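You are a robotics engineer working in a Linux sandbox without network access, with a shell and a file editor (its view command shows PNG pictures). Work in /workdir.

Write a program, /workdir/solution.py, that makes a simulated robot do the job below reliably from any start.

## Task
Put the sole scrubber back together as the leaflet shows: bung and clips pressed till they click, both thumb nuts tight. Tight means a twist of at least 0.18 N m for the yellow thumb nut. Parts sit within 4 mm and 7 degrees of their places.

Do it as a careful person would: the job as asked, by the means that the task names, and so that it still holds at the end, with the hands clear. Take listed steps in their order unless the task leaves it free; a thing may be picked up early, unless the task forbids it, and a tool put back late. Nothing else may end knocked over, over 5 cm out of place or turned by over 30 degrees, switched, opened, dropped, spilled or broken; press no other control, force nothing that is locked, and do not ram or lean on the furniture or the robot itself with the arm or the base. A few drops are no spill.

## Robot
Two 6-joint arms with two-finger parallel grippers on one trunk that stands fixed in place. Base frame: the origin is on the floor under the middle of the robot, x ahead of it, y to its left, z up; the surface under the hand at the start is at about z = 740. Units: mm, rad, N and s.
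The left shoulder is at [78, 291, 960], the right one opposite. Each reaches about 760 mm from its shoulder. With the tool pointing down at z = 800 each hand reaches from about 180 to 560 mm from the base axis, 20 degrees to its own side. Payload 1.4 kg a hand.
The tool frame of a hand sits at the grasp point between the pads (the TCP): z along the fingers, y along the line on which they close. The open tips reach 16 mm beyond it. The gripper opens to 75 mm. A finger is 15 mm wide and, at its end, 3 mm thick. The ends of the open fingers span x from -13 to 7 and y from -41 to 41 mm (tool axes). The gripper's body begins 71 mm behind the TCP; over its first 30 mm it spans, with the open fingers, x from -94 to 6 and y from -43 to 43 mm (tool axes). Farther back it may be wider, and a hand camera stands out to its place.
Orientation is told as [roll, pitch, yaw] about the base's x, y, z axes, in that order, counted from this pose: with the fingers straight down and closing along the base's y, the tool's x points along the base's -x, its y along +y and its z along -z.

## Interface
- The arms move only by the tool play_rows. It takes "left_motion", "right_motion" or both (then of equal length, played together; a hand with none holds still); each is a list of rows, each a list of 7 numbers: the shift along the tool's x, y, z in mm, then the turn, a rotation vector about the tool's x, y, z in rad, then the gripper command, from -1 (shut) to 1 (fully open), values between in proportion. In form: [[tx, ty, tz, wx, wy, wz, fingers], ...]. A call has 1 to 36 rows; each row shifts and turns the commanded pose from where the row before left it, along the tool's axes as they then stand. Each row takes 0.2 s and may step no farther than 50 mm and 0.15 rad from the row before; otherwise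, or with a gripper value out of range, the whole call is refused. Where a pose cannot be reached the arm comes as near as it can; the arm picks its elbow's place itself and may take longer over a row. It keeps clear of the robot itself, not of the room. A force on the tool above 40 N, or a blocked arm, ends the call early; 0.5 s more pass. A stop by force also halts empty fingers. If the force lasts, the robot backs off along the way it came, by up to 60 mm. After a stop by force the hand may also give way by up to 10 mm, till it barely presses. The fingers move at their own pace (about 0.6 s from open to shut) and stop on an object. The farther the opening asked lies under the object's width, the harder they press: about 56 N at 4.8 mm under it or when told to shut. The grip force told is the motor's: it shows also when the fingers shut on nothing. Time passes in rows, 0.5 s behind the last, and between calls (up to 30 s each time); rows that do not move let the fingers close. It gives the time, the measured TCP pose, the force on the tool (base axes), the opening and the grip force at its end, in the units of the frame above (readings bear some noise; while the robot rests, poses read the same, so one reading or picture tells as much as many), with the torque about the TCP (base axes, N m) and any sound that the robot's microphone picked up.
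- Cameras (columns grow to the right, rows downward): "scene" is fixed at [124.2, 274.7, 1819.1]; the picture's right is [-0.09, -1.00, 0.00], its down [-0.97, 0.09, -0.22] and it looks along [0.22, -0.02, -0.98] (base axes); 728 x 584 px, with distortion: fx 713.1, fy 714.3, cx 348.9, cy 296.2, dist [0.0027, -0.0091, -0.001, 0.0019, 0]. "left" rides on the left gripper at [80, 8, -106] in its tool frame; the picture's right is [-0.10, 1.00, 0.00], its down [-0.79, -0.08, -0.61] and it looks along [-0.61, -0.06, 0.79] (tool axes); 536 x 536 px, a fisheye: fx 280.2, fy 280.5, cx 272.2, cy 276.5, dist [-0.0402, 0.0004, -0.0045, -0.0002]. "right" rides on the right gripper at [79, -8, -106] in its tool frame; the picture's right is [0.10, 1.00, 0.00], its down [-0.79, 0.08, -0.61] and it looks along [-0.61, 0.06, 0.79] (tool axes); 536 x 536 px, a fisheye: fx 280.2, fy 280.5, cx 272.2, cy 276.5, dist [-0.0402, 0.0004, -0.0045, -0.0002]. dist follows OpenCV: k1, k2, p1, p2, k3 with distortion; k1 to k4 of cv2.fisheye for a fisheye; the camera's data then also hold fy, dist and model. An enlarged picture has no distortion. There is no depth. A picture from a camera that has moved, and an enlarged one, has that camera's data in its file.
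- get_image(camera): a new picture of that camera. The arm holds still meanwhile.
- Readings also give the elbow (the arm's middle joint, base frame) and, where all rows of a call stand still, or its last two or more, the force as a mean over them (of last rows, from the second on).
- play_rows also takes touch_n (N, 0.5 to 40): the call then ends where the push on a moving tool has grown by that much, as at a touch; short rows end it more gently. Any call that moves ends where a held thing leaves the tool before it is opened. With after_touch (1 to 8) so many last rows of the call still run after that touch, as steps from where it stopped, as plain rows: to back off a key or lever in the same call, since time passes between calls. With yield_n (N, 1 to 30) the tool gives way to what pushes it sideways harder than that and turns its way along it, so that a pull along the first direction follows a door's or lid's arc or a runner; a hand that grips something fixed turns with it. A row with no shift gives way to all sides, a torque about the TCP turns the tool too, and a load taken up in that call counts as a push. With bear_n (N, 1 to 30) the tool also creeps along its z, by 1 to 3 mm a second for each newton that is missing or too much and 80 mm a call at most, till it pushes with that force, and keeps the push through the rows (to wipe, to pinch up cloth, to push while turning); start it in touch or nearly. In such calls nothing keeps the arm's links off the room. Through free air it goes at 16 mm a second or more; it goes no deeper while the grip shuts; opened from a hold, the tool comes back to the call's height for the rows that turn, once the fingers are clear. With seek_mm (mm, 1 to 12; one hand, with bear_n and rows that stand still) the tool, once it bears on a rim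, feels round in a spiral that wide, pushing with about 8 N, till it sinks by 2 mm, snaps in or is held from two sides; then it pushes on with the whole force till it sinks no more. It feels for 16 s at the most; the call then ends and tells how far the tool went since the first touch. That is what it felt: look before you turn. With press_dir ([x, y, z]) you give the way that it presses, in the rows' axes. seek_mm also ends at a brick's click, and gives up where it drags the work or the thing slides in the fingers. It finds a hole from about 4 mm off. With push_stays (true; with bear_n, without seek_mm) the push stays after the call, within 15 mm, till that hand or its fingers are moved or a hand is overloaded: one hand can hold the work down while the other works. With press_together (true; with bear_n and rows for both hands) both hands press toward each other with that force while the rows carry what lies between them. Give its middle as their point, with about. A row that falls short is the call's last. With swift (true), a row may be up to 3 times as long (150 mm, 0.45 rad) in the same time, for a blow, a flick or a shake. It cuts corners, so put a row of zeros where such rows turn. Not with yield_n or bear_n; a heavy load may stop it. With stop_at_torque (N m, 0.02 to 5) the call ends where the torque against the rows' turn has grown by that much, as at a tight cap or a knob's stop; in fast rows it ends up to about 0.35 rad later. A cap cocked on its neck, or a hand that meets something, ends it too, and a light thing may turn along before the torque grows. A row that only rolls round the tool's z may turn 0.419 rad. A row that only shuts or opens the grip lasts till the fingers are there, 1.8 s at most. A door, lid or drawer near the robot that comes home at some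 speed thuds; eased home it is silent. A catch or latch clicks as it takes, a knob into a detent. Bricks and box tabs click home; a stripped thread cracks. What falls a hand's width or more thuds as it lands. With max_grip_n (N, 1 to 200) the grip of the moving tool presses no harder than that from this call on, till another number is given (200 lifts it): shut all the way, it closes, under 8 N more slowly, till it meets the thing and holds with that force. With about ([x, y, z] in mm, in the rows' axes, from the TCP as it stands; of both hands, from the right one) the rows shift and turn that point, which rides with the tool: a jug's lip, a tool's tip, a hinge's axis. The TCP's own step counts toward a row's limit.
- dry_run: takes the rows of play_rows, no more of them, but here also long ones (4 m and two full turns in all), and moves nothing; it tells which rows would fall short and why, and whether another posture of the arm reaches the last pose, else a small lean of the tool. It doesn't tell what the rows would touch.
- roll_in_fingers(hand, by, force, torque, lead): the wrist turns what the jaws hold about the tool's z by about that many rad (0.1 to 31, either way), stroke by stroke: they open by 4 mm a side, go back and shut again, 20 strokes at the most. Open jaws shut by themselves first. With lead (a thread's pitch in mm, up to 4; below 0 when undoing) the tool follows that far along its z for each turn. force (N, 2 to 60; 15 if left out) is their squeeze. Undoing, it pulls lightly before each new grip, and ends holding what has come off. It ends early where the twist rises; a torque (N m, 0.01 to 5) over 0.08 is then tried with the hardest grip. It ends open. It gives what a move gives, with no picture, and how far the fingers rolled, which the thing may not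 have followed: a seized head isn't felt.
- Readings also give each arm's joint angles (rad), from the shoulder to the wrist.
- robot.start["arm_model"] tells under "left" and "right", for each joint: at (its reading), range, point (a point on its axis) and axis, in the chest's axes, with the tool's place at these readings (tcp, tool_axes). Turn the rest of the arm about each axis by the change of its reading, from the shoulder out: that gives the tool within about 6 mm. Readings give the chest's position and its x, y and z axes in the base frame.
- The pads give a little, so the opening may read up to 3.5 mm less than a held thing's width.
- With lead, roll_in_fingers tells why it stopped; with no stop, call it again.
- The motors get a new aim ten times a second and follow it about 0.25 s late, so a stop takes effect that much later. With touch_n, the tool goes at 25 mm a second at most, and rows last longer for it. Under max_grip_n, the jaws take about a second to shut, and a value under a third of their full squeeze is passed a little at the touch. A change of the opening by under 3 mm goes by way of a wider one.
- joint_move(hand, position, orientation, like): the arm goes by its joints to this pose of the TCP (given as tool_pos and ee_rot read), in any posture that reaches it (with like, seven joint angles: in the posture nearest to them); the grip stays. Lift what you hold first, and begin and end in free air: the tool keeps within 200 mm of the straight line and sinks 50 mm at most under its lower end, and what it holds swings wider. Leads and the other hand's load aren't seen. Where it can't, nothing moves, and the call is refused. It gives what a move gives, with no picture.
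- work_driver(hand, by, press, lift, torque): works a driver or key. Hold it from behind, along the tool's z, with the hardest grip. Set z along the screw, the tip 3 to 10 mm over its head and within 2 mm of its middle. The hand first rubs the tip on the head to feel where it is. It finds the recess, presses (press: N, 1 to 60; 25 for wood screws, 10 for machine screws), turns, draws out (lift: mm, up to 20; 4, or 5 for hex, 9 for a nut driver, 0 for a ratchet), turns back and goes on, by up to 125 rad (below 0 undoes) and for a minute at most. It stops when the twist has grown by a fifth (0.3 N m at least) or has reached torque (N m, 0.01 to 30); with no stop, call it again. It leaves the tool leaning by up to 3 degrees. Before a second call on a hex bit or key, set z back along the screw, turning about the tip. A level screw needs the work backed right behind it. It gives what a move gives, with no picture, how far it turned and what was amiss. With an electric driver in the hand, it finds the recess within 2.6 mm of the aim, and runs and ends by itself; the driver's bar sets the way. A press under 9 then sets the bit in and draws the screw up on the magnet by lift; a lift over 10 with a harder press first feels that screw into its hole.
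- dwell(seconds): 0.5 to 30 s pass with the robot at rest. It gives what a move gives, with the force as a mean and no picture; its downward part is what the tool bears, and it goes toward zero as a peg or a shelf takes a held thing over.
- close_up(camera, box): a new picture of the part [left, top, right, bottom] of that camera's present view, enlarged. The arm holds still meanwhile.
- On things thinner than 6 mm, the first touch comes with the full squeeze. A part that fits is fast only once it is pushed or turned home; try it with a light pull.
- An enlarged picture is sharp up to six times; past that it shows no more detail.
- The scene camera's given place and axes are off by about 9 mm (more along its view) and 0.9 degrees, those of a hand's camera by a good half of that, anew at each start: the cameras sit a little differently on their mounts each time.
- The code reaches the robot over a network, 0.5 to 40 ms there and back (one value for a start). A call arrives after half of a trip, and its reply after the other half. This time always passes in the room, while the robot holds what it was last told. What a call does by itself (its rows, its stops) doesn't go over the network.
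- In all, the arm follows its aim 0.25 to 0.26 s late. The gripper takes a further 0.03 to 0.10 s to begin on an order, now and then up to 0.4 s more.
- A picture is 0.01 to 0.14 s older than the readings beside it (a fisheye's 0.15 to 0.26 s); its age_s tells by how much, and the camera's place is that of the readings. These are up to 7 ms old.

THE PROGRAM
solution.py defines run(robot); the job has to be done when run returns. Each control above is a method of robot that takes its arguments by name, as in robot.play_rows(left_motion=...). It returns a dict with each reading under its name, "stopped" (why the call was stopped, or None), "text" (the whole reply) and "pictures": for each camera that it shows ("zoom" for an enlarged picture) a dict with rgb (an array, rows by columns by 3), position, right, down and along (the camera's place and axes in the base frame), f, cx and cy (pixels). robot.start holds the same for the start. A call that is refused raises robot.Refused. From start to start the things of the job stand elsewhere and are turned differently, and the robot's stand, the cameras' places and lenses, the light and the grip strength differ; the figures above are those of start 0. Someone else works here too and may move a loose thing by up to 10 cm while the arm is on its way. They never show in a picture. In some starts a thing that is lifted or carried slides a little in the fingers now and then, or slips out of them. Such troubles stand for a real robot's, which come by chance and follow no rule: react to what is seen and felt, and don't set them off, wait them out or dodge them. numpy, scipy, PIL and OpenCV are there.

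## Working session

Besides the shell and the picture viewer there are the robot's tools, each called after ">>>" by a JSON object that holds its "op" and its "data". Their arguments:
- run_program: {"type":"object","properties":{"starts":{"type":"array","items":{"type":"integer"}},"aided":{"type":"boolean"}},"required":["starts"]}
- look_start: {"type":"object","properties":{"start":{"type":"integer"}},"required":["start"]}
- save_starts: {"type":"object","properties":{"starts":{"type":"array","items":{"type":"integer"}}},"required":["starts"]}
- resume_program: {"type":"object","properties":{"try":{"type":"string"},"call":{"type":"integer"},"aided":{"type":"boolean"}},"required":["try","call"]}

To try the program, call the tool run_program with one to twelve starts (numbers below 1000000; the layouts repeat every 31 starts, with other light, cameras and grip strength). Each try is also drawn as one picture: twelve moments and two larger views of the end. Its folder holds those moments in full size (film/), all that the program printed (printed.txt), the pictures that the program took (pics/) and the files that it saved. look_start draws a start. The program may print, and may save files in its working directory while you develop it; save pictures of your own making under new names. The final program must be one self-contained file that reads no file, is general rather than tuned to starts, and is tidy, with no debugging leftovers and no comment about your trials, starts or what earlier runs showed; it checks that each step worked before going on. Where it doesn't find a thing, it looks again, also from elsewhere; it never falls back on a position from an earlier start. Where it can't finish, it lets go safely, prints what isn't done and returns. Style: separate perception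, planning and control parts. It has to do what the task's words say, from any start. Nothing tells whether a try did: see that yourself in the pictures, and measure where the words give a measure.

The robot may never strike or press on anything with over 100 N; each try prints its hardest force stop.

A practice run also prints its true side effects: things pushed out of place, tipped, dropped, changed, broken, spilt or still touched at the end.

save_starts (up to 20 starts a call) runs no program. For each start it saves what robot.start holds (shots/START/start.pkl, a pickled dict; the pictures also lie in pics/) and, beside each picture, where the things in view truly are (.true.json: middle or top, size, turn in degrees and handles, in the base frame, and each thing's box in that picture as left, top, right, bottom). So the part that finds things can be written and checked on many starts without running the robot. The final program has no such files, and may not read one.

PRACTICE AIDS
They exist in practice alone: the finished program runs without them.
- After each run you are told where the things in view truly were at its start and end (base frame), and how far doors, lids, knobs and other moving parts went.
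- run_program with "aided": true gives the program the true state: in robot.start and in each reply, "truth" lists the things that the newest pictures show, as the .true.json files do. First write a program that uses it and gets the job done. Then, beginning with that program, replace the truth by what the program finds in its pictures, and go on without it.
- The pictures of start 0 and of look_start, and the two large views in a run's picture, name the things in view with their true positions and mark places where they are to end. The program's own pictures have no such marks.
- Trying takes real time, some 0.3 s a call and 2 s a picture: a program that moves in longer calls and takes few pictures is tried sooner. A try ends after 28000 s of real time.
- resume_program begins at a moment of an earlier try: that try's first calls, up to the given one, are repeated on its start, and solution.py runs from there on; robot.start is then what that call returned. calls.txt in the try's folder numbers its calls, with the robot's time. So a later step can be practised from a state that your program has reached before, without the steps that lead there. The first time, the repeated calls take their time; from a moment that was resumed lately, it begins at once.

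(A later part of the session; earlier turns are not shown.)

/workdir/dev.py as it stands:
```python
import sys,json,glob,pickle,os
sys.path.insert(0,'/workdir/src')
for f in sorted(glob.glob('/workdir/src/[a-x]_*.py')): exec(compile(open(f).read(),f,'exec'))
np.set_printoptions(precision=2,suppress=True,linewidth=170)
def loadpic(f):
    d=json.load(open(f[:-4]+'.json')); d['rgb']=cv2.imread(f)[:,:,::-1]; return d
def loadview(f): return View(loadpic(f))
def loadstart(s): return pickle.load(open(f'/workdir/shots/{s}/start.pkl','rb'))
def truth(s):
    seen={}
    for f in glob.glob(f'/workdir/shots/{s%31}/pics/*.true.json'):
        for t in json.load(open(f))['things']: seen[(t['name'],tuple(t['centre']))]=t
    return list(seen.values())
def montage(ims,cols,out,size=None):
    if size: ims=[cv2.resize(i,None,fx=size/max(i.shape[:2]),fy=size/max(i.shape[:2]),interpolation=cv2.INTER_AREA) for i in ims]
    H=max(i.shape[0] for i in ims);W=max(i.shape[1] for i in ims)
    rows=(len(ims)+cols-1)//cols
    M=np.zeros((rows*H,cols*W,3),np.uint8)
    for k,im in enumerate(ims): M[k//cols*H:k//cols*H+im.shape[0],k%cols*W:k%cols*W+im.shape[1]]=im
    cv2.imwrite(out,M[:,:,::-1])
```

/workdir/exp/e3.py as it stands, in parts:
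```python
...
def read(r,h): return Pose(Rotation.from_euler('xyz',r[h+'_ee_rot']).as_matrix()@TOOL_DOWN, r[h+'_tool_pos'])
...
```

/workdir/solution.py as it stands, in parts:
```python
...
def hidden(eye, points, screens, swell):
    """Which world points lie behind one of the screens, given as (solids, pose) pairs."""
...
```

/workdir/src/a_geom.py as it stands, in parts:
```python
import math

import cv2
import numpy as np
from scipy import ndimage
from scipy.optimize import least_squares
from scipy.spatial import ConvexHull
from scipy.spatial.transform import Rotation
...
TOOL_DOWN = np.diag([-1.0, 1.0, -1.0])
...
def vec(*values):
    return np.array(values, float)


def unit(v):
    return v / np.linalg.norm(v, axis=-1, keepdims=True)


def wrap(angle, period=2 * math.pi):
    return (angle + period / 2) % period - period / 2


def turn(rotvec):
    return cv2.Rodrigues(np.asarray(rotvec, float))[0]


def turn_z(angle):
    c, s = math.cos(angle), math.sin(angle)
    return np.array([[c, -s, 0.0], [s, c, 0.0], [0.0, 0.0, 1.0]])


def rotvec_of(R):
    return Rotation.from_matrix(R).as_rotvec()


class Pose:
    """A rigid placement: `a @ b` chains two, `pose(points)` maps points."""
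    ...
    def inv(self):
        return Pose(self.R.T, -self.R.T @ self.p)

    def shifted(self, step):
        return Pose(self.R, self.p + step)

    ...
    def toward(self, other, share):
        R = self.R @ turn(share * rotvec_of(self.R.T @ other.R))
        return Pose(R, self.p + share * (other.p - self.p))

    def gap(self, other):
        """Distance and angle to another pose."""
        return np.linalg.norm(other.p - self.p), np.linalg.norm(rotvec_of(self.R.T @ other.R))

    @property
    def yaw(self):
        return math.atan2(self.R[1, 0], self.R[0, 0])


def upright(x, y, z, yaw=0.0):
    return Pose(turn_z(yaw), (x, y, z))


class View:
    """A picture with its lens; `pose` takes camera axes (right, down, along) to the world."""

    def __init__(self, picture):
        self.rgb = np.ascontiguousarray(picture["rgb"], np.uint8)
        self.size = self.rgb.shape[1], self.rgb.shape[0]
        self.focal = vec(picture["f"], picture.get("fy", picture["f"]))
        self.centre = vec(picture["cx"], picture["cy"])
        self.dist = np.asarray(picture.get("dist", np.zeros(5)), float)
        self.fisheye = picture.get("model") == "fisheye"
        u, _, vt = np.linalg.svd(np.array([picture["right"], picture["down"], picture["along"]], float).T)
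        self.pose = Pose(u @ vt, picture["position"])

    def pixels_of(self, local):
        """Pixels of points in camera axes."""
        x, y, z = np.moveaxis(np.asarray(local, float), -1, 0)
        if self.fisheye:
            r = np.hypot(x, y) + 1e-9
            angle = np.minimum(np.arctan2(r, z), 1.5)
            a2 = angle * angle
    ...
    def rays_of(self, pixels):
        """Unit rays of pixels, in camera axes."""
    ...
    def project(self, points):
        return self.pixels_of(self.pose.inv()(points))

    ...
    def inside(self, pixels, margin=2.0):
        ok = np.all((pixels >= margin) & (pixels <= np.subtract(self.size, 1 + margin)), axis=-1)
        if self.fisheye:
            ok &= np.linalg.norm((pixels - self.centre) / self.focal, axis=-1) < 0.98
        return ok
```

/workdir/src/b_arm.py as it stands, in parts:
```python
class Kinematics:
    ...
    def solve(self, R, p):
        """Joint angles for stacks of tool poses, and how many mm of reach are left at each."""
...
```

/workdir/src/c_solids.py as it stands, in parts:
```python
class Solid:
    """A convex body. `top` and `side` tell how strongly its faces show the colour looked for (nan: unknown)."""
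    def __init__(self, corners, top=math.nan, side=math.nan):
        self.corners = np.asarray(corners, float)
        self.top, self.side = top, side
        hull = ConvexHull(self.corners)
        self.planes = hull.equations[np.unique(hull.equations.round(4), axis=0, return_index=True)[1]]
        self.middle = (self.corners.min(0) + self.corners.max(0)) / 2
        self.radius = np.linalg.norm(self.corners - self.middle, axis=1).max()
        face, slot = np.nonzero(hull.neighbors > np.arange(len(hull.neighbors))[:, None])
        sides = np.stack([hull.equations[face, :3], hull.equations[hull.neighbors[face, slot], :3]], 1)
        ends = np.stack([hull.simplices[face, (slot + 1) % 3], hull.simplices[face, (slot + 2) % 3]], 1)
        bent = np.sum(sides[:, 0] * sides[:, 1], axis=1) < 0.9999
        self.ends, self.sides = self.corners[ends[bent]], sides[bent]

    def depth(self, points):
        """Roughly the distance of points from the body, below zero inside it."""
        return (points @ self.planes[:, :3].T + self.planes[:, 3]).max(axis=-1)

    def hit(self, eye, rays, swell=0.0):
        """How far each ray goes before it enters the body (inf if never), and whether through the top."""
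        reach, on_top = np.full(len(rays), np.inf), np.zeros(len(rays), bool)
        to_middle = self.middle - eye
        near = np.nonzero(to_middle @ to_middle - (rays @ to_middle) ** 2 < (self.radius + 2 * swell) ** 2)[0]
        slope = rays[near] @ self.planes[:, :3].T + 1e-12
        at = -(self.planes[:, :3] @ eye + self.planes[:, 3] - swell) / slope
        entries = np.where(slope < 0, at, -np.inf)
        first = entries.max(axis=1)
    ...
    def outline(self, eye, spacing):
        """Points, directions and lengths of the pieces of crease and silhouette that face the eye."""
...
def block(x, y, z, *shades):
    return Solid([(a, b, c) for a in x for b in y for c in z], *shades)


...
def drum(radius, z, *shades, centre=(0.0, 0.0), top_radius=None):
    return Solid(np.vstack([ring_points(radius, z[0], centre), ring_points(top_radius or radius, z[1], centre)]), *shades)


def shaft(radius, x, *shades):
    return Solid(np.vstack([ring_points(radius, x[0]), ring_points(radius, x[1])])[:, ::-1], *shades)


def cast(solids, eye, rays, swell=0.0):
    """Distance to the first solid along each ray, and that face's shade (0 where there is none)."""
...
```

View /workdir/tmp/a.png

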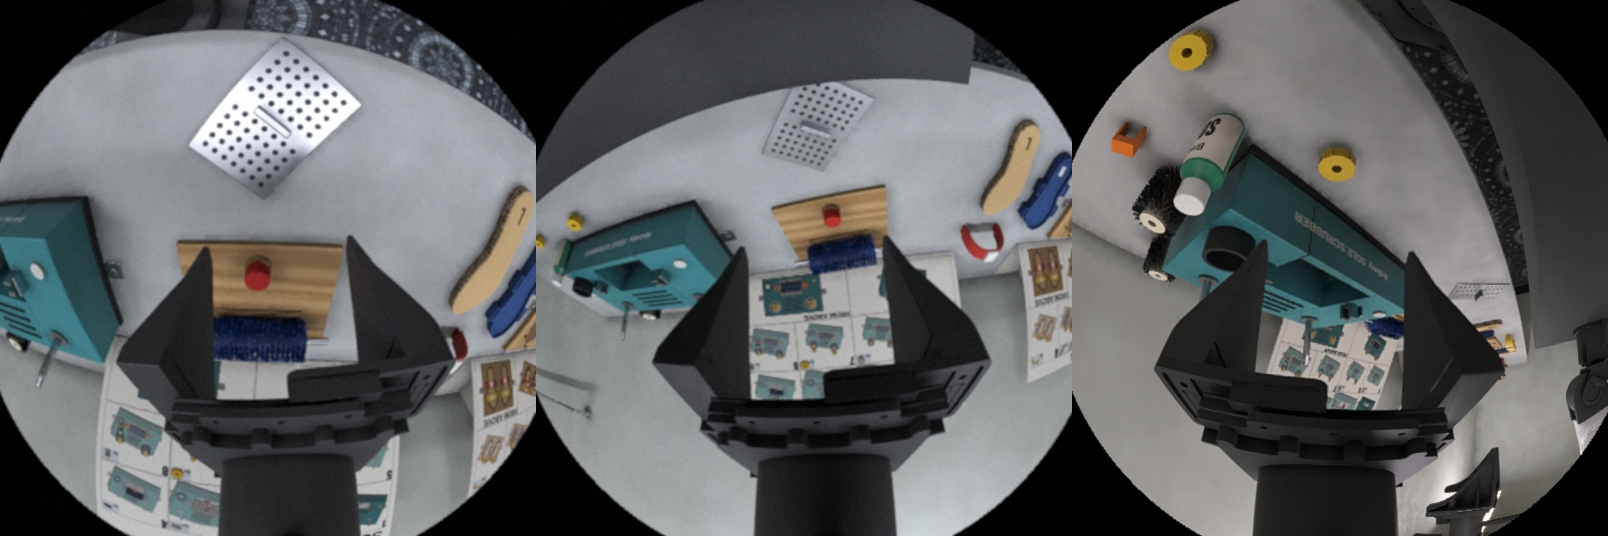

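```bash
cd /workdir
cp -r src tmp/src_old
python3 - <<'E'
s=open('/workdir/src/a_geom.py').read()
s=s.replace("import math\n\nimport cv2","import functools\nimport itertools\nimport math\nfrom dataclasses import dataclass\n\nimport cv2").replace("from scipy.optimize import least_squares\n","")
s=s.replace('''def upright(x, y, z, yaw=0.0):
    return Pose(turn_z(yaw), (x, y, z))
''','''    @property
    def lean(self):
        return math.acos(np.clip(self.R[2, 2], -1, 1))

    @property
    def twist(self):
        return np.concatenate([rotvec_of(self.R), self.p])

    def nudged(self, twist):
        return self @ Pose(turn(twist[:3]), twist[3:])


def upright(x, y, z, yaw=0.0):
    return Pose(turn_z(yaw), (x, y, z))


def tool_pose(position, yaw, tilt=0.0):
    """A tool that points down; a tilt above zero lowers its camera and points the fingers along the yaw."""
    return Pose(turn_z(yaw) @ turn((0, -tilt, 0)) @ TOOL_DOWN, position)


def grid(*ticks):
    return np.stack(np.meshgrid(*ticks, indexing="ij"), -1).reshape(-1, len(ticks)).astype(float)


def both_ways(reach, step):
    return np.arange(-round(reach / step), round(reach / step) + 1) * step
''').replace("self.R[0, 0])\n\n\n    @property\n    def lean","self.R[0, 0])\n\n    @property\n    def lean")
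open('/workdir/src/a_geom.py','w').write(s)
s=open('/workdir/src/c_solids.py').read()
s=s.replace('''        self.ends, self.sides = self.corners[ends[bent]], sides[bent]
''','''        self.ends, self.sides = self.corners[ends[bent]], sides[bent]
        self.triangles = self.corners[hull.simplices]

    def placed(self, pose):
        return Solid(pose(self.corners), self.top, self.side)

    def skin(self, spacing):
        """Points all over the surface, corners first."""
        count = math.ceil(4 * self.radius / spacing)
        shares = grid(range(count + 1), range(count + 1)) / count
        shares = np.column_stack([shares, 1 - shares.sum(axis=1)])
        points = np.vstack([self.corners, (shares[shares[:, 2] > -1e-9] @ self.triangles).reshape(-1, 3)])
        return points[np.unique(np.round(points / spacing), axis=0, return_index=True)[1]]
''')
open('/workdir/src/c_solids.py','w').write(s)
E
cat > src/e_track.py <<'E'


# =============================================================================
# Perception: fitting shapes to pictures
# =============================================================================


def white_of(rgb):
    """The colour that plain light grey has in a picture."""
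    pixels = rgb[::4, ::4].reshape(-1, 3).astype(np.float32)
    high = pixels.max(axis=1)
    grey = (high - pixels.min(axis=1) < 0.22 * high) & (high > np.percentile(high, 55)) & (high < 250)
    return np.median(pixels[grey], axis=0) if grey.sum() > 50 else np.full(3, 150, np.float32)


def sample(image, pixels):
    flat = np.asarray(pixels, np.float32).reshape(-1, 2)
    values = ndimage.map_coordinates(image, flat[:, ::-1].T, order=1, mode="nearest")
    return values.reshape(np.shape(pixels)[:-1])


class Shot:
    """A placed view with the screens, as (solids, pose) pairs, that may hide things in it."""

    CELL = 4

    def __init__(self, view, white, screens=()):
        self.view, self.white, self.screens = view, white, list(screens)
        self.images, self.depth = {}, None

    @property
    def eye(self):
        return self.view.pose.p

    def behind(self, screens):
        """The same picture with further screens."""
        other = Shot(self.view, self.white, self.screens + list(screens))
        other.images = self.images
        return other

    def image(self, colour, blur=0.0):
        """How strongly each pixel shows a colour, 1 being its usual strength."""
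        if (colour, blur) not in self.images:
            if blur:
                image = cv2.GaussianBlur(np.clip(self.image(colour), 0, 1), (0, 0), blur)
            elif colour.hue is None:
                image = np.clip(1 - (self.view.rgb / self.white).mean(axis=2) / colour.strength, 0, 1)
            else:
                hue, saturation, value = cv2.split(cv2.cvtColor(self.view.rgb / self.white, cv2.COLOR_RGB2HSV))
                match = np.clip(3 - 2 * np.abs(wrap(hue - colour.hue, 360)) / colour.width, 0, 1)
                image = match * saturation * value / colour.strength
            self.images[colour, blur] = image.astype(np.float32)
        return self.images[colour, blur]

    def scale(self, point):
        """Pixels per millimetre at a point."""
        pixels = self.view.project(point + np.vstack([np.zeros(3), self.view.pose.R.T[:2]]))
        return np.linalg.norm(pixels[1:] - pixels[0], axis=1).mean()

    def reach(self, rays, swell):
        reach = np.full(len(rays), np.inf)
        for solids, pose in self.screens:
            reach = np.minimum(reach, cast(solids, pose.inv()(self.eye), rays @ pose.R, swell)[0])
        return reach

    def hides(self, points, swell=1.5):
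        return self.reach(unit(points - self.eye), swell) < np.linalg.norm(points - self.eye, axis=1) - swell

    def look_up(self, image, points):
        """An image's values at many points, and which of them are in sight."""
        if self.depth is None:
            columns, rows = (np.arange(0, size, self.CELL) + self.CELL / 2 for size in self.view.size)
            rays = self.view.rays_of(grid(columns, rows)) @ self.view.pose.R.T
            self.depth = self.reach(rays, 1.0).reshape(len(columns), len(rows))
        local = self.view.pose.inv()(points)
        pixels = self.view.pixels_of(local)
        seen = self.view.inside(pixels) & (local[..., 2] > 0)
        column, row = np.moveaxis(np.round(pixels * seen[..., None]).astype(int), -1, 0)
        seen &= np.linalg.norm(local, axis=-1) < self.depth[column // self.CELL, row // self.CELL] + 8
        return image[row, column], seen

    def flattened(self, image, plane, half, step):
        """An image laid onto the x-y plane of a pose, with where it is in sight and the points that it stands for."""
        ticks = both_ways(half, step)
        points = plane(grid(ticks, ticks, [0])).reshape(len(ticks), len(ticks), 3)
        values, seen = self.look_up(image, points)
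        return values * seen, seen, points


class Matches:
    """Points of a shape, each tied along a direction in the picture to the pixel where it was found."""

    def __init__(self, view, points, found, normals, weights, expected):
        self.view, self.points, self.found, self.normals = view, points, found, normals
        self.weights, self.expected = weights, expected

    def misfit(self, pose):
        return np.sum((self.view.project(pose(self.points)) - self.found) * self.normals, axis=1)


class Shape:
    """Solids that show one colour."""

    def __init__(self, colour, solids):
        self.colour, self.solids = colour, solids
        corners = np.vstack([solid.corners for solid in solids])
        self.low, self.high = corners.min(axis=0), corners.max(axis=0)
        self.middle, self.size = (self.low + self.high) / 2, (self.high - self.low).max()

    def probes(self, eye, count):
        """Points on and round the shape, as seen from an eye, with the shade expected at each."""
        rim = 0.2 * np.median(self.high - self.low)
        aims = np.random.default_rng(0).uniform(self.low - rim, self.high + rim, (count, 3))
        rays = unit(aims - eye)
        reach, shade = cast(self.solids, eye, rays)
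        nearest = min(np.linalg.norm(self.middle - eye) - 0.3 * self.size, reach.min())
        points = eye + rays * np.where(np.isfinite(reach), reach, nearest)[:, None]
        return points[np.isfinite(shade)], shade[np.isfinite(shade)]

    def match(self, shot, pose, radius):
        """Ties each piece of visible edge to the nearest fitting step in the picture."""
        view = shot.view
        eye, scale = pose.inv()(shot.eye), shot.scale(pose(self.middle))
        outlines = [solid.outline(eye, np.clip(5 / scale, 0.8, 5)) for solid in self.solids]
        points, along, length = (np.concatenate(column) for column in zip(*outlines))
        across = unit(np.cross(unit(points - eye), along) + 1e-9)
        reach, shade = cast(self.solids, eye, unit(np.vstack([points + 0.25 * across, points - 0.25 * across]) - eye))
        step = np.nan_to_num(np.subtract(*shade.reshape(2, -1)))
        pixels = view.project(pose(points))
        keep = reach.reshape(2, -1).min(axis=0) > np.linalg.norm(points - eye, axis=1) - 2.0
        keep &= (np.abs(step) > 0.25) & view.inside(pixels, 3)
        keep[keep] = ~shot.hides(pose(points[keep]))
        points, along, across, length, step, pixels = (a[keep] for a in (points, along, across, length, step, pixels))
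        tangents = view.project(pose(points + along)) - pixels
        stretch = np.linalg.norm(tangents, axis=1) + 1e-9
        tangents /= stretch[:, None]
        normals = tangents[:, ::-1] * (1, -1)
        normals *= np.sign(np.sum((view.project(pose(points + across)) - pixels) * normals, axis=1) * step)[:, None]
        offsets, slopes = nearest_steps(shot.image(self.colour), pixels, tangents, normals, radius)
        expected = np.abs(step) * np.minimum(length * stretch / 4, 1.0)
        weights = expected * np.clip(slopes / (0.12 * np.abs(step)) - 0.25, 0, 1)
        return Matches(view, points, pixels + offsets[:, None] * normals, normals, weights, expected)


class Dots(Shape):
    """A plate with dark dots on its top face."""

    def __init__(self, colour, solids, dots, radius):
        super().__init__(colour, solids)
        self.dots, self.radius = dots, radius
        self.window = grid(both_ways(2 * radius, 0.5), both_ways(2 * radius, 0.5), [0])
        self.window = self.window[np.linalg.norm(self.window, axis=1) < 1.8 * radius]

    def match(self, shot, pose, radius):
        """Ties each visible dot to the middle of the dark spot beside it."""
        view, image = shot.view, shot.image(self.colour)
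        dots = self.dots[view.inside(view.project(pose(self.dots)), 8)]
        dots = dots[~shot.hides(pose(dots), self.radius + 1)]
        spots, off_middle = dots.copy(), np.linalg.norm(self.window, axis=1) / self.radius
        for _ in range(3):
            dark = sample(image, view.project(pose(spots[:, None] + self.window)))
            plate = np.median(dark[:, off_middle > 1.3], axis=1)
            contrast = np.percentile(dark, 88, axis=1) - plate
            mass = np.clip((dark - plate[:, None]) / (contrast[:, None] + 1e-3) - 0.3, 0, 0.4) + 1e-6
            spots += mass @ self.window / mass.sum(axis=1, keepdims=True)
        roundness = mass[:, off_middle < 0.8].mean(axis=1) - mass[:, off_middle > 1.3].mean(axis=1)
        weights = np.clip(contrast / 0.06 - 0.5, 0, 1) * np.clip(roundness / 0.1 - 2, 0, 1)
        return Matches(view, np.repeat(dots, 2, axis=0), np.repeat(view.project(pose(spots)), 2, axis=0),
                       np.tile(np.eye(2), (len(dots), 1)), np.repeat(2 * weights, 2), np.full(2 * len(dots), 2.0))

    def search(self, shot, plane, half, yaws, step):
        """The best match of the dots on the plane of a pose, among turns about its z, and its likeness."""
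        level = self.dots[0, 2]
        dark, seen, points = shot.flattened(shot.image(self.colour), plane @ upright(0, 0, level), half, step)
        dark = cv2.GaussianBlur(dark.astype(np.float32), (0, 0), 1.0 / step)
        disc = cv2.getStructuringElement(cv2.MORPH_ELLIPSE, (2 * round(1.7 * self.radius / step) + 1,) * 2)
        spots = np.minimum(cv2.morphologyEx(dark, cv2.MORPH_TOPHAT, disc), 0.2) * cv2.erode(seen.astype(np.uint8), disc)
        reach = round(0.55 * self.size / step)
        rough = np.random.default_rng(0).normal(0, 0.02, spots.shape).astype(np.float32)
        best = plane, -1.0
        for yaw in yaws:
            stamp = np.zeros((2 * reach + 1,) * 2, np.float32)
            for x, y, _ in self.dots @ turn_z(yaw).T / step + reach:
                cv2.circle(stamp, (round(16 * y), round(16 * x)), round(16 * self.radius / step), 1.0, -1, shift=4)
            _, score, _, (column, row) = cv2.minMaxLoc(cv2.matchTemplate(spots + rough, stamp, cv2.TM_CCOEFF_NORMED))
            if score > best[1]:
                best = Pose(plane.R @ turn_z(yaw), points[row + reach, column + reach]) @ upright(0, 0, -level), score
        return best


def nearest_steps(image, pixels, tangents, normals, radius):
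    """How far along each normal the image rises most steeply nearby, and how steeply."""
    offsets = both_ways(radius + 2, 0.5)
    lines = pixels[:, None] + offsets[:, None] * normals[:, None]
    profile = sum(sample(image, lines + k * tangents[:, None]) for k in (-1, 0, 1)) / 3
    slope = ndimage.gaussian_filter1d(profile, 1.6, axis=1, order=1, mode="nearest") * 2
    peaks = np.zeros_like(slope)
    peaks[:, 1:-1] = slope[:, 1:-1] * ((slope[:, 1:-1] >= slope[:, :-2]) & (slope[:, 1:-1] > slope[:, 2:]))
    best = np.clip(np.argmax(peaks * np.exp(-0.5 * (offsets / (0.8 * radius)) ** 2), axis=1), 1, len(offsets) - 2)
    rows = np.arange(len(best))
    before, peak, after = (slope[rows, best + k] for k in (-1, 0, 1))
    shift = np.clip(0.5 * (before - after) / np.minimum(before - 2 * peak + after, -1e-9), -1, 1)
    return offsets[best] + 0.5 * shift, peaks[rows, best]


@dataclass
class Fit:
    """A pose, the share of the shape's edges that were found there, their amount, and the pose's covariance."""
    pose: Pose
    share: float
    amount: float
    covariance: np.ndarray


def spread_of(angles, lengths, axes=np.eye(3)):
    """The covariance of a pose that may be off by so much about and along some axes."""
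    both = np.kron(np.eye(2), axes)
    return both @ np.diag(np.square([*np.broadcast_to(angles, 3), *np.broadcast_to(lengths, 3)])) @ both.T


def fit_shape(shot, shape, guess, spread, radii, start=None):
    """Refines a shape's pose; `spread` is the guess's covariance in the shape's axes, `radii` are in pixels."""
    trust = np.linalg.inv(spread)
    change = (guess.inv() @ (start or guess)).twist
    steps = np.diag([1e-4] * 3 + [1e-2] * 3)
    for radius in radii:
        matches = shape.match(shot, guess.nudged(change), radius)
        if matches.weights.sum() < 3:
            return Fit(guess.nudged(change), 0.0, 0.0, spread)
        error = matches.misfit(guess.nudged(change))
        slopes = np.stack([(matches.misfit(guess.nudged(change + step)) - error) / step.max() for step in steps], 1)
        move = np.zeros(6)
        for scale in np.geomspace(radius / 2, max(radius / 8, 0.45), 5):
            firm = matches.weights / (1 + ((error + slopes @ move) / scale) ** 2) ** 2 / (3 * scale) ** 2
            sure = (slopes.T * firm) @ slopes + trust
            move = -np.linalg.solve(sure, (slopes.T * firm) @ error + trust @ change)
        change = change + move
    pose = guess.nudged(change)
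    amount = matches.weights[np.abs(matches.misfit(pose)) < max(1.2, radii[-1] / 2.5)].sum()
    return Fit(pose, amount / matches.expected.sum(), amount, np.linalg.inv(sure))


def likeness(shot, shape, points, shade):
    """Correlation of the picture with the expected shades for stacks of probes, less where they are hidden."""
    blur = np.clip(round(0.02 * shape.size * shot.scale(points.reshape(-1, 3).mean(axis=0))), 1, 3)
    values, seen = shot.look_up(shot.image(shape.colour, blur), points)
    share = seen / (seen.sum(axis=-1, keepdims=True) + 1e-6)
    values = values - np.sum(share * values, axis=-1, keepdims=True)
    shade = shade - np.sum(share * shade, axis=-1, keepdims=True)
    scatter = (np.sum(share * values ** 2, axis=-1) + 0.006) * (np.sum(share * shade ** 2, axis=-1) + 0.003)
    return np.sum(share * values * shade, axis=-1) / np.sqrt(scatter) * np.minimum(seen.mean(axis=-1) / 0.6, 1) ** 0.5


def search(shots, shape, poses, shifts, count=300):
    """The most likely among some poses, each moved by some shifts, and its likeness."""
    best = poses[0], -1.0
    for pose in poses:
        scores = np.zeros(len(shifts))
        for shot in shots:
            points, shade = shape.probes(pose.inv()(shot.eye), count)
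            scores += likeness(shot, shape, pose(points) + shifts[:, None], shade) / len(shots)
        if scores.max() > best[1]:
            best = pose.shifted(shifts[scores.argmax()]), scores.max()
    return best


def level_shifts(reach, step):
    return grid(both_ways(reach, step), both_ways(reach, step), [0])


def search_round_eye(shot, shape, guess, reach):
    """The most likely among turns of a guess round the camera, by up to `reach` rad, and its likeness."""
    points, shade = shape.probes(guess.inv()(shot.eye), 900)
    spokes, best = guess(points) - shot.eye, np.zeros(3)
    for ticks in (both_ways(reach, reach / 4), both_ways(reach / 6, reach / 12)):
        turns = best + grid(ticks, ticks, ticks)
        turned = spokes @ np.swapaxes(Rotation.from_rotvec(turns).as_matrix(), 1, 2)
        scores = likeness(shot, shape, shot.eye + turned, shade)
        best = turns[scores.argmax()]
    return guess.turned(best, shot.eye), scores.max()
E
cat > src/f_models.py <<'E'


# =============================================================================
# What the things look like
#
# The work frame lies in the middle of the scrubber's top face, with x toward the soap ring and y toward the studs.
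# A part's frame lies in the middle of its underside, the roller's in the middle of its axle.
# =============================================================================


@dataclass(frozen=True)
class Colour:
    """A hue in degrees with its width and usual chroma; without a hue, darkness below that brightness."""
    hue: float
    width: float
    strength: float


RED, ORANGE, YELLOW = Colour(3, 10, 0.75), Colour(21, 7, 0.85), Colour(45, 7, 0.85)
GREEN, TEAL, BLUE = Colour(155, 12, 0.3), Colour(186, 18, 0.38), Colour(223, 14, 0.25)
WOOD, PRINT = Colour(33, 7, 0.5), Colour(176, 18, 0.17)
DARK, DULL = Colour(None, 0, 0.75), Colour(None, 0, 1.6)
ANY = math.nan

TABLE = -68.0
TABLE_HEIGHT = 740.0
BOARD_TOP = TABLE + 9
WELL_Y = -39.0
STUDS = ((-85.0, 50.25), (85.0, 50.25))
STUD_TOP = 72.0
RING = (113.05, -51.55)
BUTTON = (-113.05, -54.65)
WIDE_OPEN = 75.0

# A finger from tip to root: tool z, x of its back edge, and its inner and outer face's distance from the pad.
FINGER = ((16, -6, 0, 2.5), (0, -20, 0.6, 4.8), (-13, -32, 1, 7.7), (-32, -55, 4, 15), (-45, -80, 5.4, 20.7))
ROLL_AXIS = vec(-44, 0, 0)


@functools.lru_cache(maxsize=None)
def finger_solids(opening):
    return [Solid([(x, side * (opening / 2 + y), z) for z, back, *faces in pair for x in (7, back) for y in faces], 1, 1)
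            for side in (-1, 1) for pair in zip(FINGER, FINGER[1:])]


@functools.lru_cache(maxsize=None)
def palm_solids(opening):
    carriers = [block((-98, 9), (side * (opening / 2 - 1), side * (opening / 2 + 29)), (-58, -45)) for side in (-1, 1)]
    return carriers + [block((-97, 9), (-47, 47), (-86, -56)), drum(29, (-200, -86), centre=ROLL_AXIS[:2])]


def gripper_solids(opening):
    return finger_solids(round(opening)) + palm_solids(round(opening))


CAMERA_SOLIDS = [block((72, 103), (-23, 23), (-136, -104)), block((-15, 75), (-12, 12), (-135, -95))]
ROLL_MOTOR = block((-141, -70), (-30, 30), (-205, -135))
TRUNK = [block((-75, 158), (-425, 425), (860, 898))] + [drum(50, (898, 1010), centre=(60, y)) for y in (-300, 300)]


def housing(*shades):
    return [block((-137.6, -56), (-87.8, 87.8), (-60, -0.55), *shades),
            block((56, 137.6), (-87.8, 87.8), (-60, -0.55), *shades),
            block((-56, 56), (-87.8, -77.75), (-60, -0.55), *shades),
            block((-56, 56), (0.4, 87.8), (-60, -0.55), *shades)]


SCRUBBER = Shape(TEAL, [
    *housing(1, 0.55),
    block((-138.6, 138.6), (-88.8, 88.8), (TABLE, -60), 0, 0),
    block((-56, 56), (-77.75, 0.4), (-60, -26)),
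    *(block((-39.7, 39.7), (y - 2.05, y + 2.05), (0, 1.7), 0, 0) for y in 17.05 + 16 * np.arange(4)),
    drum(8.7, (0, 4.1), 0, 0, centre=BUTTON),
    drum(21.2, (0, 20.2), 0, 0, centre=RING),
    drum(17.2, (19.2, 20.5), centre=RING),
    *(drum(13.1, (0, 4), 0, ANY, centre=stud) for stud in STUDS),
    *(drum(6, (0, 76), centre=stud) for stud in STUDS),
    *(block((side * 58, side * 82), (-51, -25), (0, 22)) for side in (-1, 1))])

SCRUBBER_BODY = [
    *housing(),
    block((-139, 139), (-89, 89), (TABLE, -52)),
    block((-160, 160), (-13, 13), (TABLE, TABLE + 7)),
    block((-40, 40), (15, 67), (0, 2)),
    drum(12, (0, 7), centre=BUTTON),
    drum(21.2, (0, 20.2), centre=RING),
    *(drum(13.1, (0, 4), centre=stud) for stud in STUDS),
    *(drum(4.75, (0, STUD_TOP), centre=stud) for stud in STUDS),
    *(block((side * x[0], side * x[1]), (WELL_Y - y, WELL_Y + y), z) for side in (-1, 1)
      for x, y, z in (((50, 56), 39, (-52, -35)), ((60, 72), 10, (0, 18)), ((76, 79), 11.5, (0, 15))))]

# The leaflet's frame lies under the middle of its lower edge. Each drawing: middle and half size on the sheet.
SHEET = Pose(turn((math.radians(69), 0, 0)), (0, 3, 8))
DRAWINGS = ((-152, 221, 40, 26), (-51, 216, 49, 27), (50, 216, 46, 27), (151, 214, 36, 24), (-151, 127, 36, 24),
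            (-50, 124, 32, 21), (50, 124, 32, 21), (151, 126, 36, 23), (-100, 47, 43, 28), (102, 45, 53, 33))
LEAFLET = Shape(PRINT, [block((x - w, x + w), (y - h, y + h), (-1, 0), 1, 1) for x, y, w, h in DRAWINGS])
LEAFLET_BODY = Solid([(x, y, z) for x in (-214, 214) for y, z in ((-2, 0), (106, 290), (147, 290), (147, 0))])
WALL = block((-1500, 1500), (150, 400), (0, 1200))
TABLE_TOP = block((-1500, 1500), (-1500, 1500), (TABLE - 40, TABLE))

ON_SIDE = turn((0, math.pi / 2, 0))
ON_BACK = turn((math.pi / 2, 0, 0))
ON_HEAD = turn((math.pi, 0, 0))
ROUND = [turn_z(angle) for angle in np.arange(24) * math.pi / 12]
TWO_WAYS = [np.eye(3), turn_z(math.pi)]


@dataclass(eq=False)
class Hold:
    """A way to grip a part: the tool's yaw on it, the height of the fingertips on it, and its width there."""
    yaw: float
    tips: float
    width: float
    cost: float = 0.0


@dataclass(eq=False)
class Kind:
    """A sort of thing: its looks and body, the turns that leave it alike, the ways it can rest, and its seats.

    `entry` is how far above a seat it first meets the scrubber, and `push` the force that takes it home.
    """
    name: str
    shape: Shape
    body: list
    alike: list
    rests: list
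    holds: tuple = ()
    seats: tuple = ()
    entry: float = 0.0
    push: float = 0.0
    clicks: bool = False

    def __post_init__(self):
        self.corners = np.vstack([solid.corners for solid in self.body])
        self.skin = np.vstack([solid.skin(6) for solid in self.body])
        self.middle = (self.corners.min(axis=0) + self.corners.max(axis=0)) / 2

    def resting(self, R, x, y, level):
        """Its pose when turned by R, with its middle over x, y and its lowest point on a level."""
        middle = R @ self.middle
        return Pose(R, (x - middle[0], y - middle[1], level - (self.corners @ R[2]).min()))


def bung():
    solids = [drum(11, (8, 22), 1, 0.6), drum(7, (0, 8))]
    return Kind("drain bung", Shape(RED, solids), solids, ROUND, [np.eye(3), ON_SIDE, ON_HEAD],
                holds=(Hold(0, 11, 22),), seats=(upright(0, WELL_Y, -60),), entry=8, push=20, clicks=True)


def sieve():
    solids = [block((-55, 55), (-38, 38), (0, 2)), block((-3, 3), (-15, 15), (2, 16))]
    dots = grid([-5, -4, -3, -2, -1, 1, 2, 3, 4, 5], range(-3, 4), [0]) * 9.17 + (0, 0, 2)
    return Kind("sieve", Dots(DULL, solids, dots, 2.3), solids, TWO_WAYS, [np.eye(3)],
                holds=(Hold(math.pi / 2, 5, 6),), seats=(upright(0, WELL_Y, -35),), entry=35, push=6)


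def roller():
    solids = [shaft(23, (-50.5, 50.5), 1, 1), shaft(4, (-74.5, 74.5), 0, 0)]
    alike = [flip @ turn((angle, 0, 0)) for flip in TWO_WAYS for angle in np.arange(24) * math.pi / 12]
    return Kind("roller brush", Shape(BLUE, solids), solids, alike, [np.eye(3)],
                holds=(Hold(0, -8, 47),), seats=(upright(0, WELL_Y, 8),), entry=14, push=6)


def clip():
    solids = [block((-8.55, 8.55), (-14, 14), (18.2, 26.7), 1, 0.65),
              *(block((-8.55, 8.55), (side * 10.3, side * 14), (0, 18.2), 0.65, 0.65) for side in (-1, 1))]
    return Kind("axle clip", Shape(ORANGE, solids), solids, TWO_WAYS, [np.eye(3), ON_SIDE, ON_BACK, ON_HEAD],
                holds=(Hold(0, 11, 28), Hold(math.pi / 2, 17.5, 17, 0.3)),
                seats=(upright(-66, WELL_Y, 0), upright(66, WELL_Y, 0)), entry=18, push=20, clicks=True)


def brush():
    solids = [drum(15, (52, 55), 0, 0.6), drum(5, (54.5, 55.05), 0.6, 0.6), drum(26, (4, 52), 1, 1)]
    return Kind("side brush", Shape(DARK, solids), [drum(27, (3, 53)), drum(15, (0, 55))], ROUND, [np.eye(3), ON_SIDE],
                holds=(Hold(0, 28, 55),), seats=tuple(upright(*stud, 4) for stud in STUDS), entry=68, push=6)


def nut():
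    solids = [drum(14.4, (4, 16), 1, 0.6), drum(4.1, (15.5, 16.05), 0.25, 0.25), drum(8, (0, 4))]
    return Kind("thumb nut", Shape(YELLOW, solids), solids, ROUND, [np.eye(3), ON_SIDE, ON_HEAD],
                holds=(Hold(0, 4.5, 29),), seats=tuple(upright(*stud, 59) for stud in STUDS), entry=13, push=6)


def bottle():
    solids = [drum(17, (0, 2.2), 0.7, 0.7), drum(17, (2.2, 56.6), 0, 0), drum(17, (56.6, 58.2), 1, 1),
              drum(17, (58.2, 69.2), 1, 1, top_radius=11.4), drum(11.3, (69.2, 85), 0, 0)]
    return Kind("soap bottle", Shape(GREEN, solids), [drum(17, (0, 62)), drum(11.3, (62, 85))], ROUND,
                [np.eye(3), ON_SIDE], holds=(Hold(0, 38, 34), Hold(0, 70, 22.5, 0.3)), seats=(upright(*RING, 0),),
                entry=20, push=6)


def board():
    solids = [block((-75, 75), (-70, 70), (0, 9), 1, 0.7)]
    return Kind("board", Shape(WOOD, solids), solids, TWO_WAYS, [np.eye(3)])


STEPS = BUNG, SIEVE, ROLLER, CLIP, BRUSH, NUT, BOTTLE = bung(), sieve(), roller(), clip(), brush(), nut(), bottle()
BOARD = board()
E
cat > viz.py <<'E'
from dev import *
def dot(im,p,scale,col,r=14):
    if np.abs(p).max()<5000:
        q=np.round(((p+.5)*scale-.5)*16).astype(int); cv2.circle(im,tuple(map(int,q)),r,col,-1,cv2.LINE_AA,4)
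def canvas(view,scale,im): return cv2.resize(view.rgb,None,fx=scale,fy=scale,interpolation=cv2.INTER_CUBIC) if im is None else im
def draw_edges(shot,shape,pose,radius=3,scale=1,im=None):
    im=canvas(shot.view,scale,im); e=shape.match(shot,pose,radius)
    for p,w,x,rr in zip(shot.view.project(pose(e.points)),e.weights,e.expected,e.misfit(pose)):
        dot(im,p,scale,(0,255,0) if w>.3*x and abs(rr)<max(1.2,radius/2.5) else (255,0,0))
    return im
def draw_wire(view,solids,pose,scale=1,im=None,col=(255,0,255),spacing=1.0):
    im=canvas(view,scale,im); eye=pose.inv()(view.pose.p)
    P=np.vstack([s.outline(eye,spacing)[0] for s in solids])
    ok=cast(solids,eye,unit(P-eye))[0]>np.linalg.norm(P-eye,axis=1)-1.0
    for p in view.project(pose(P[ok])): dot(im,p,scale,col,8)
    return im
def label(im,t): 
    im=np.ascontiguousarray(im).copy(); cv2.putText(im,str(t),(4,16),0,.55,(0,0,0),3); cv2.putText(im,str(t),(4,16),0,.55,(255,255,0),1); return im
E
time python3 -c "
from viz import *
print([(k.name,len(k.skin)) for k in STEPS])"
```

```text
[('drain bung', 92), ('sieve', 275), ('roller brush', 743), ('axle clip', 54), ('side brush', 685), ('thumb nut', 89), ('soap bottle', 380)]
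real	0m0.823s
user	0m0.831s
sys	0m0.109s
```

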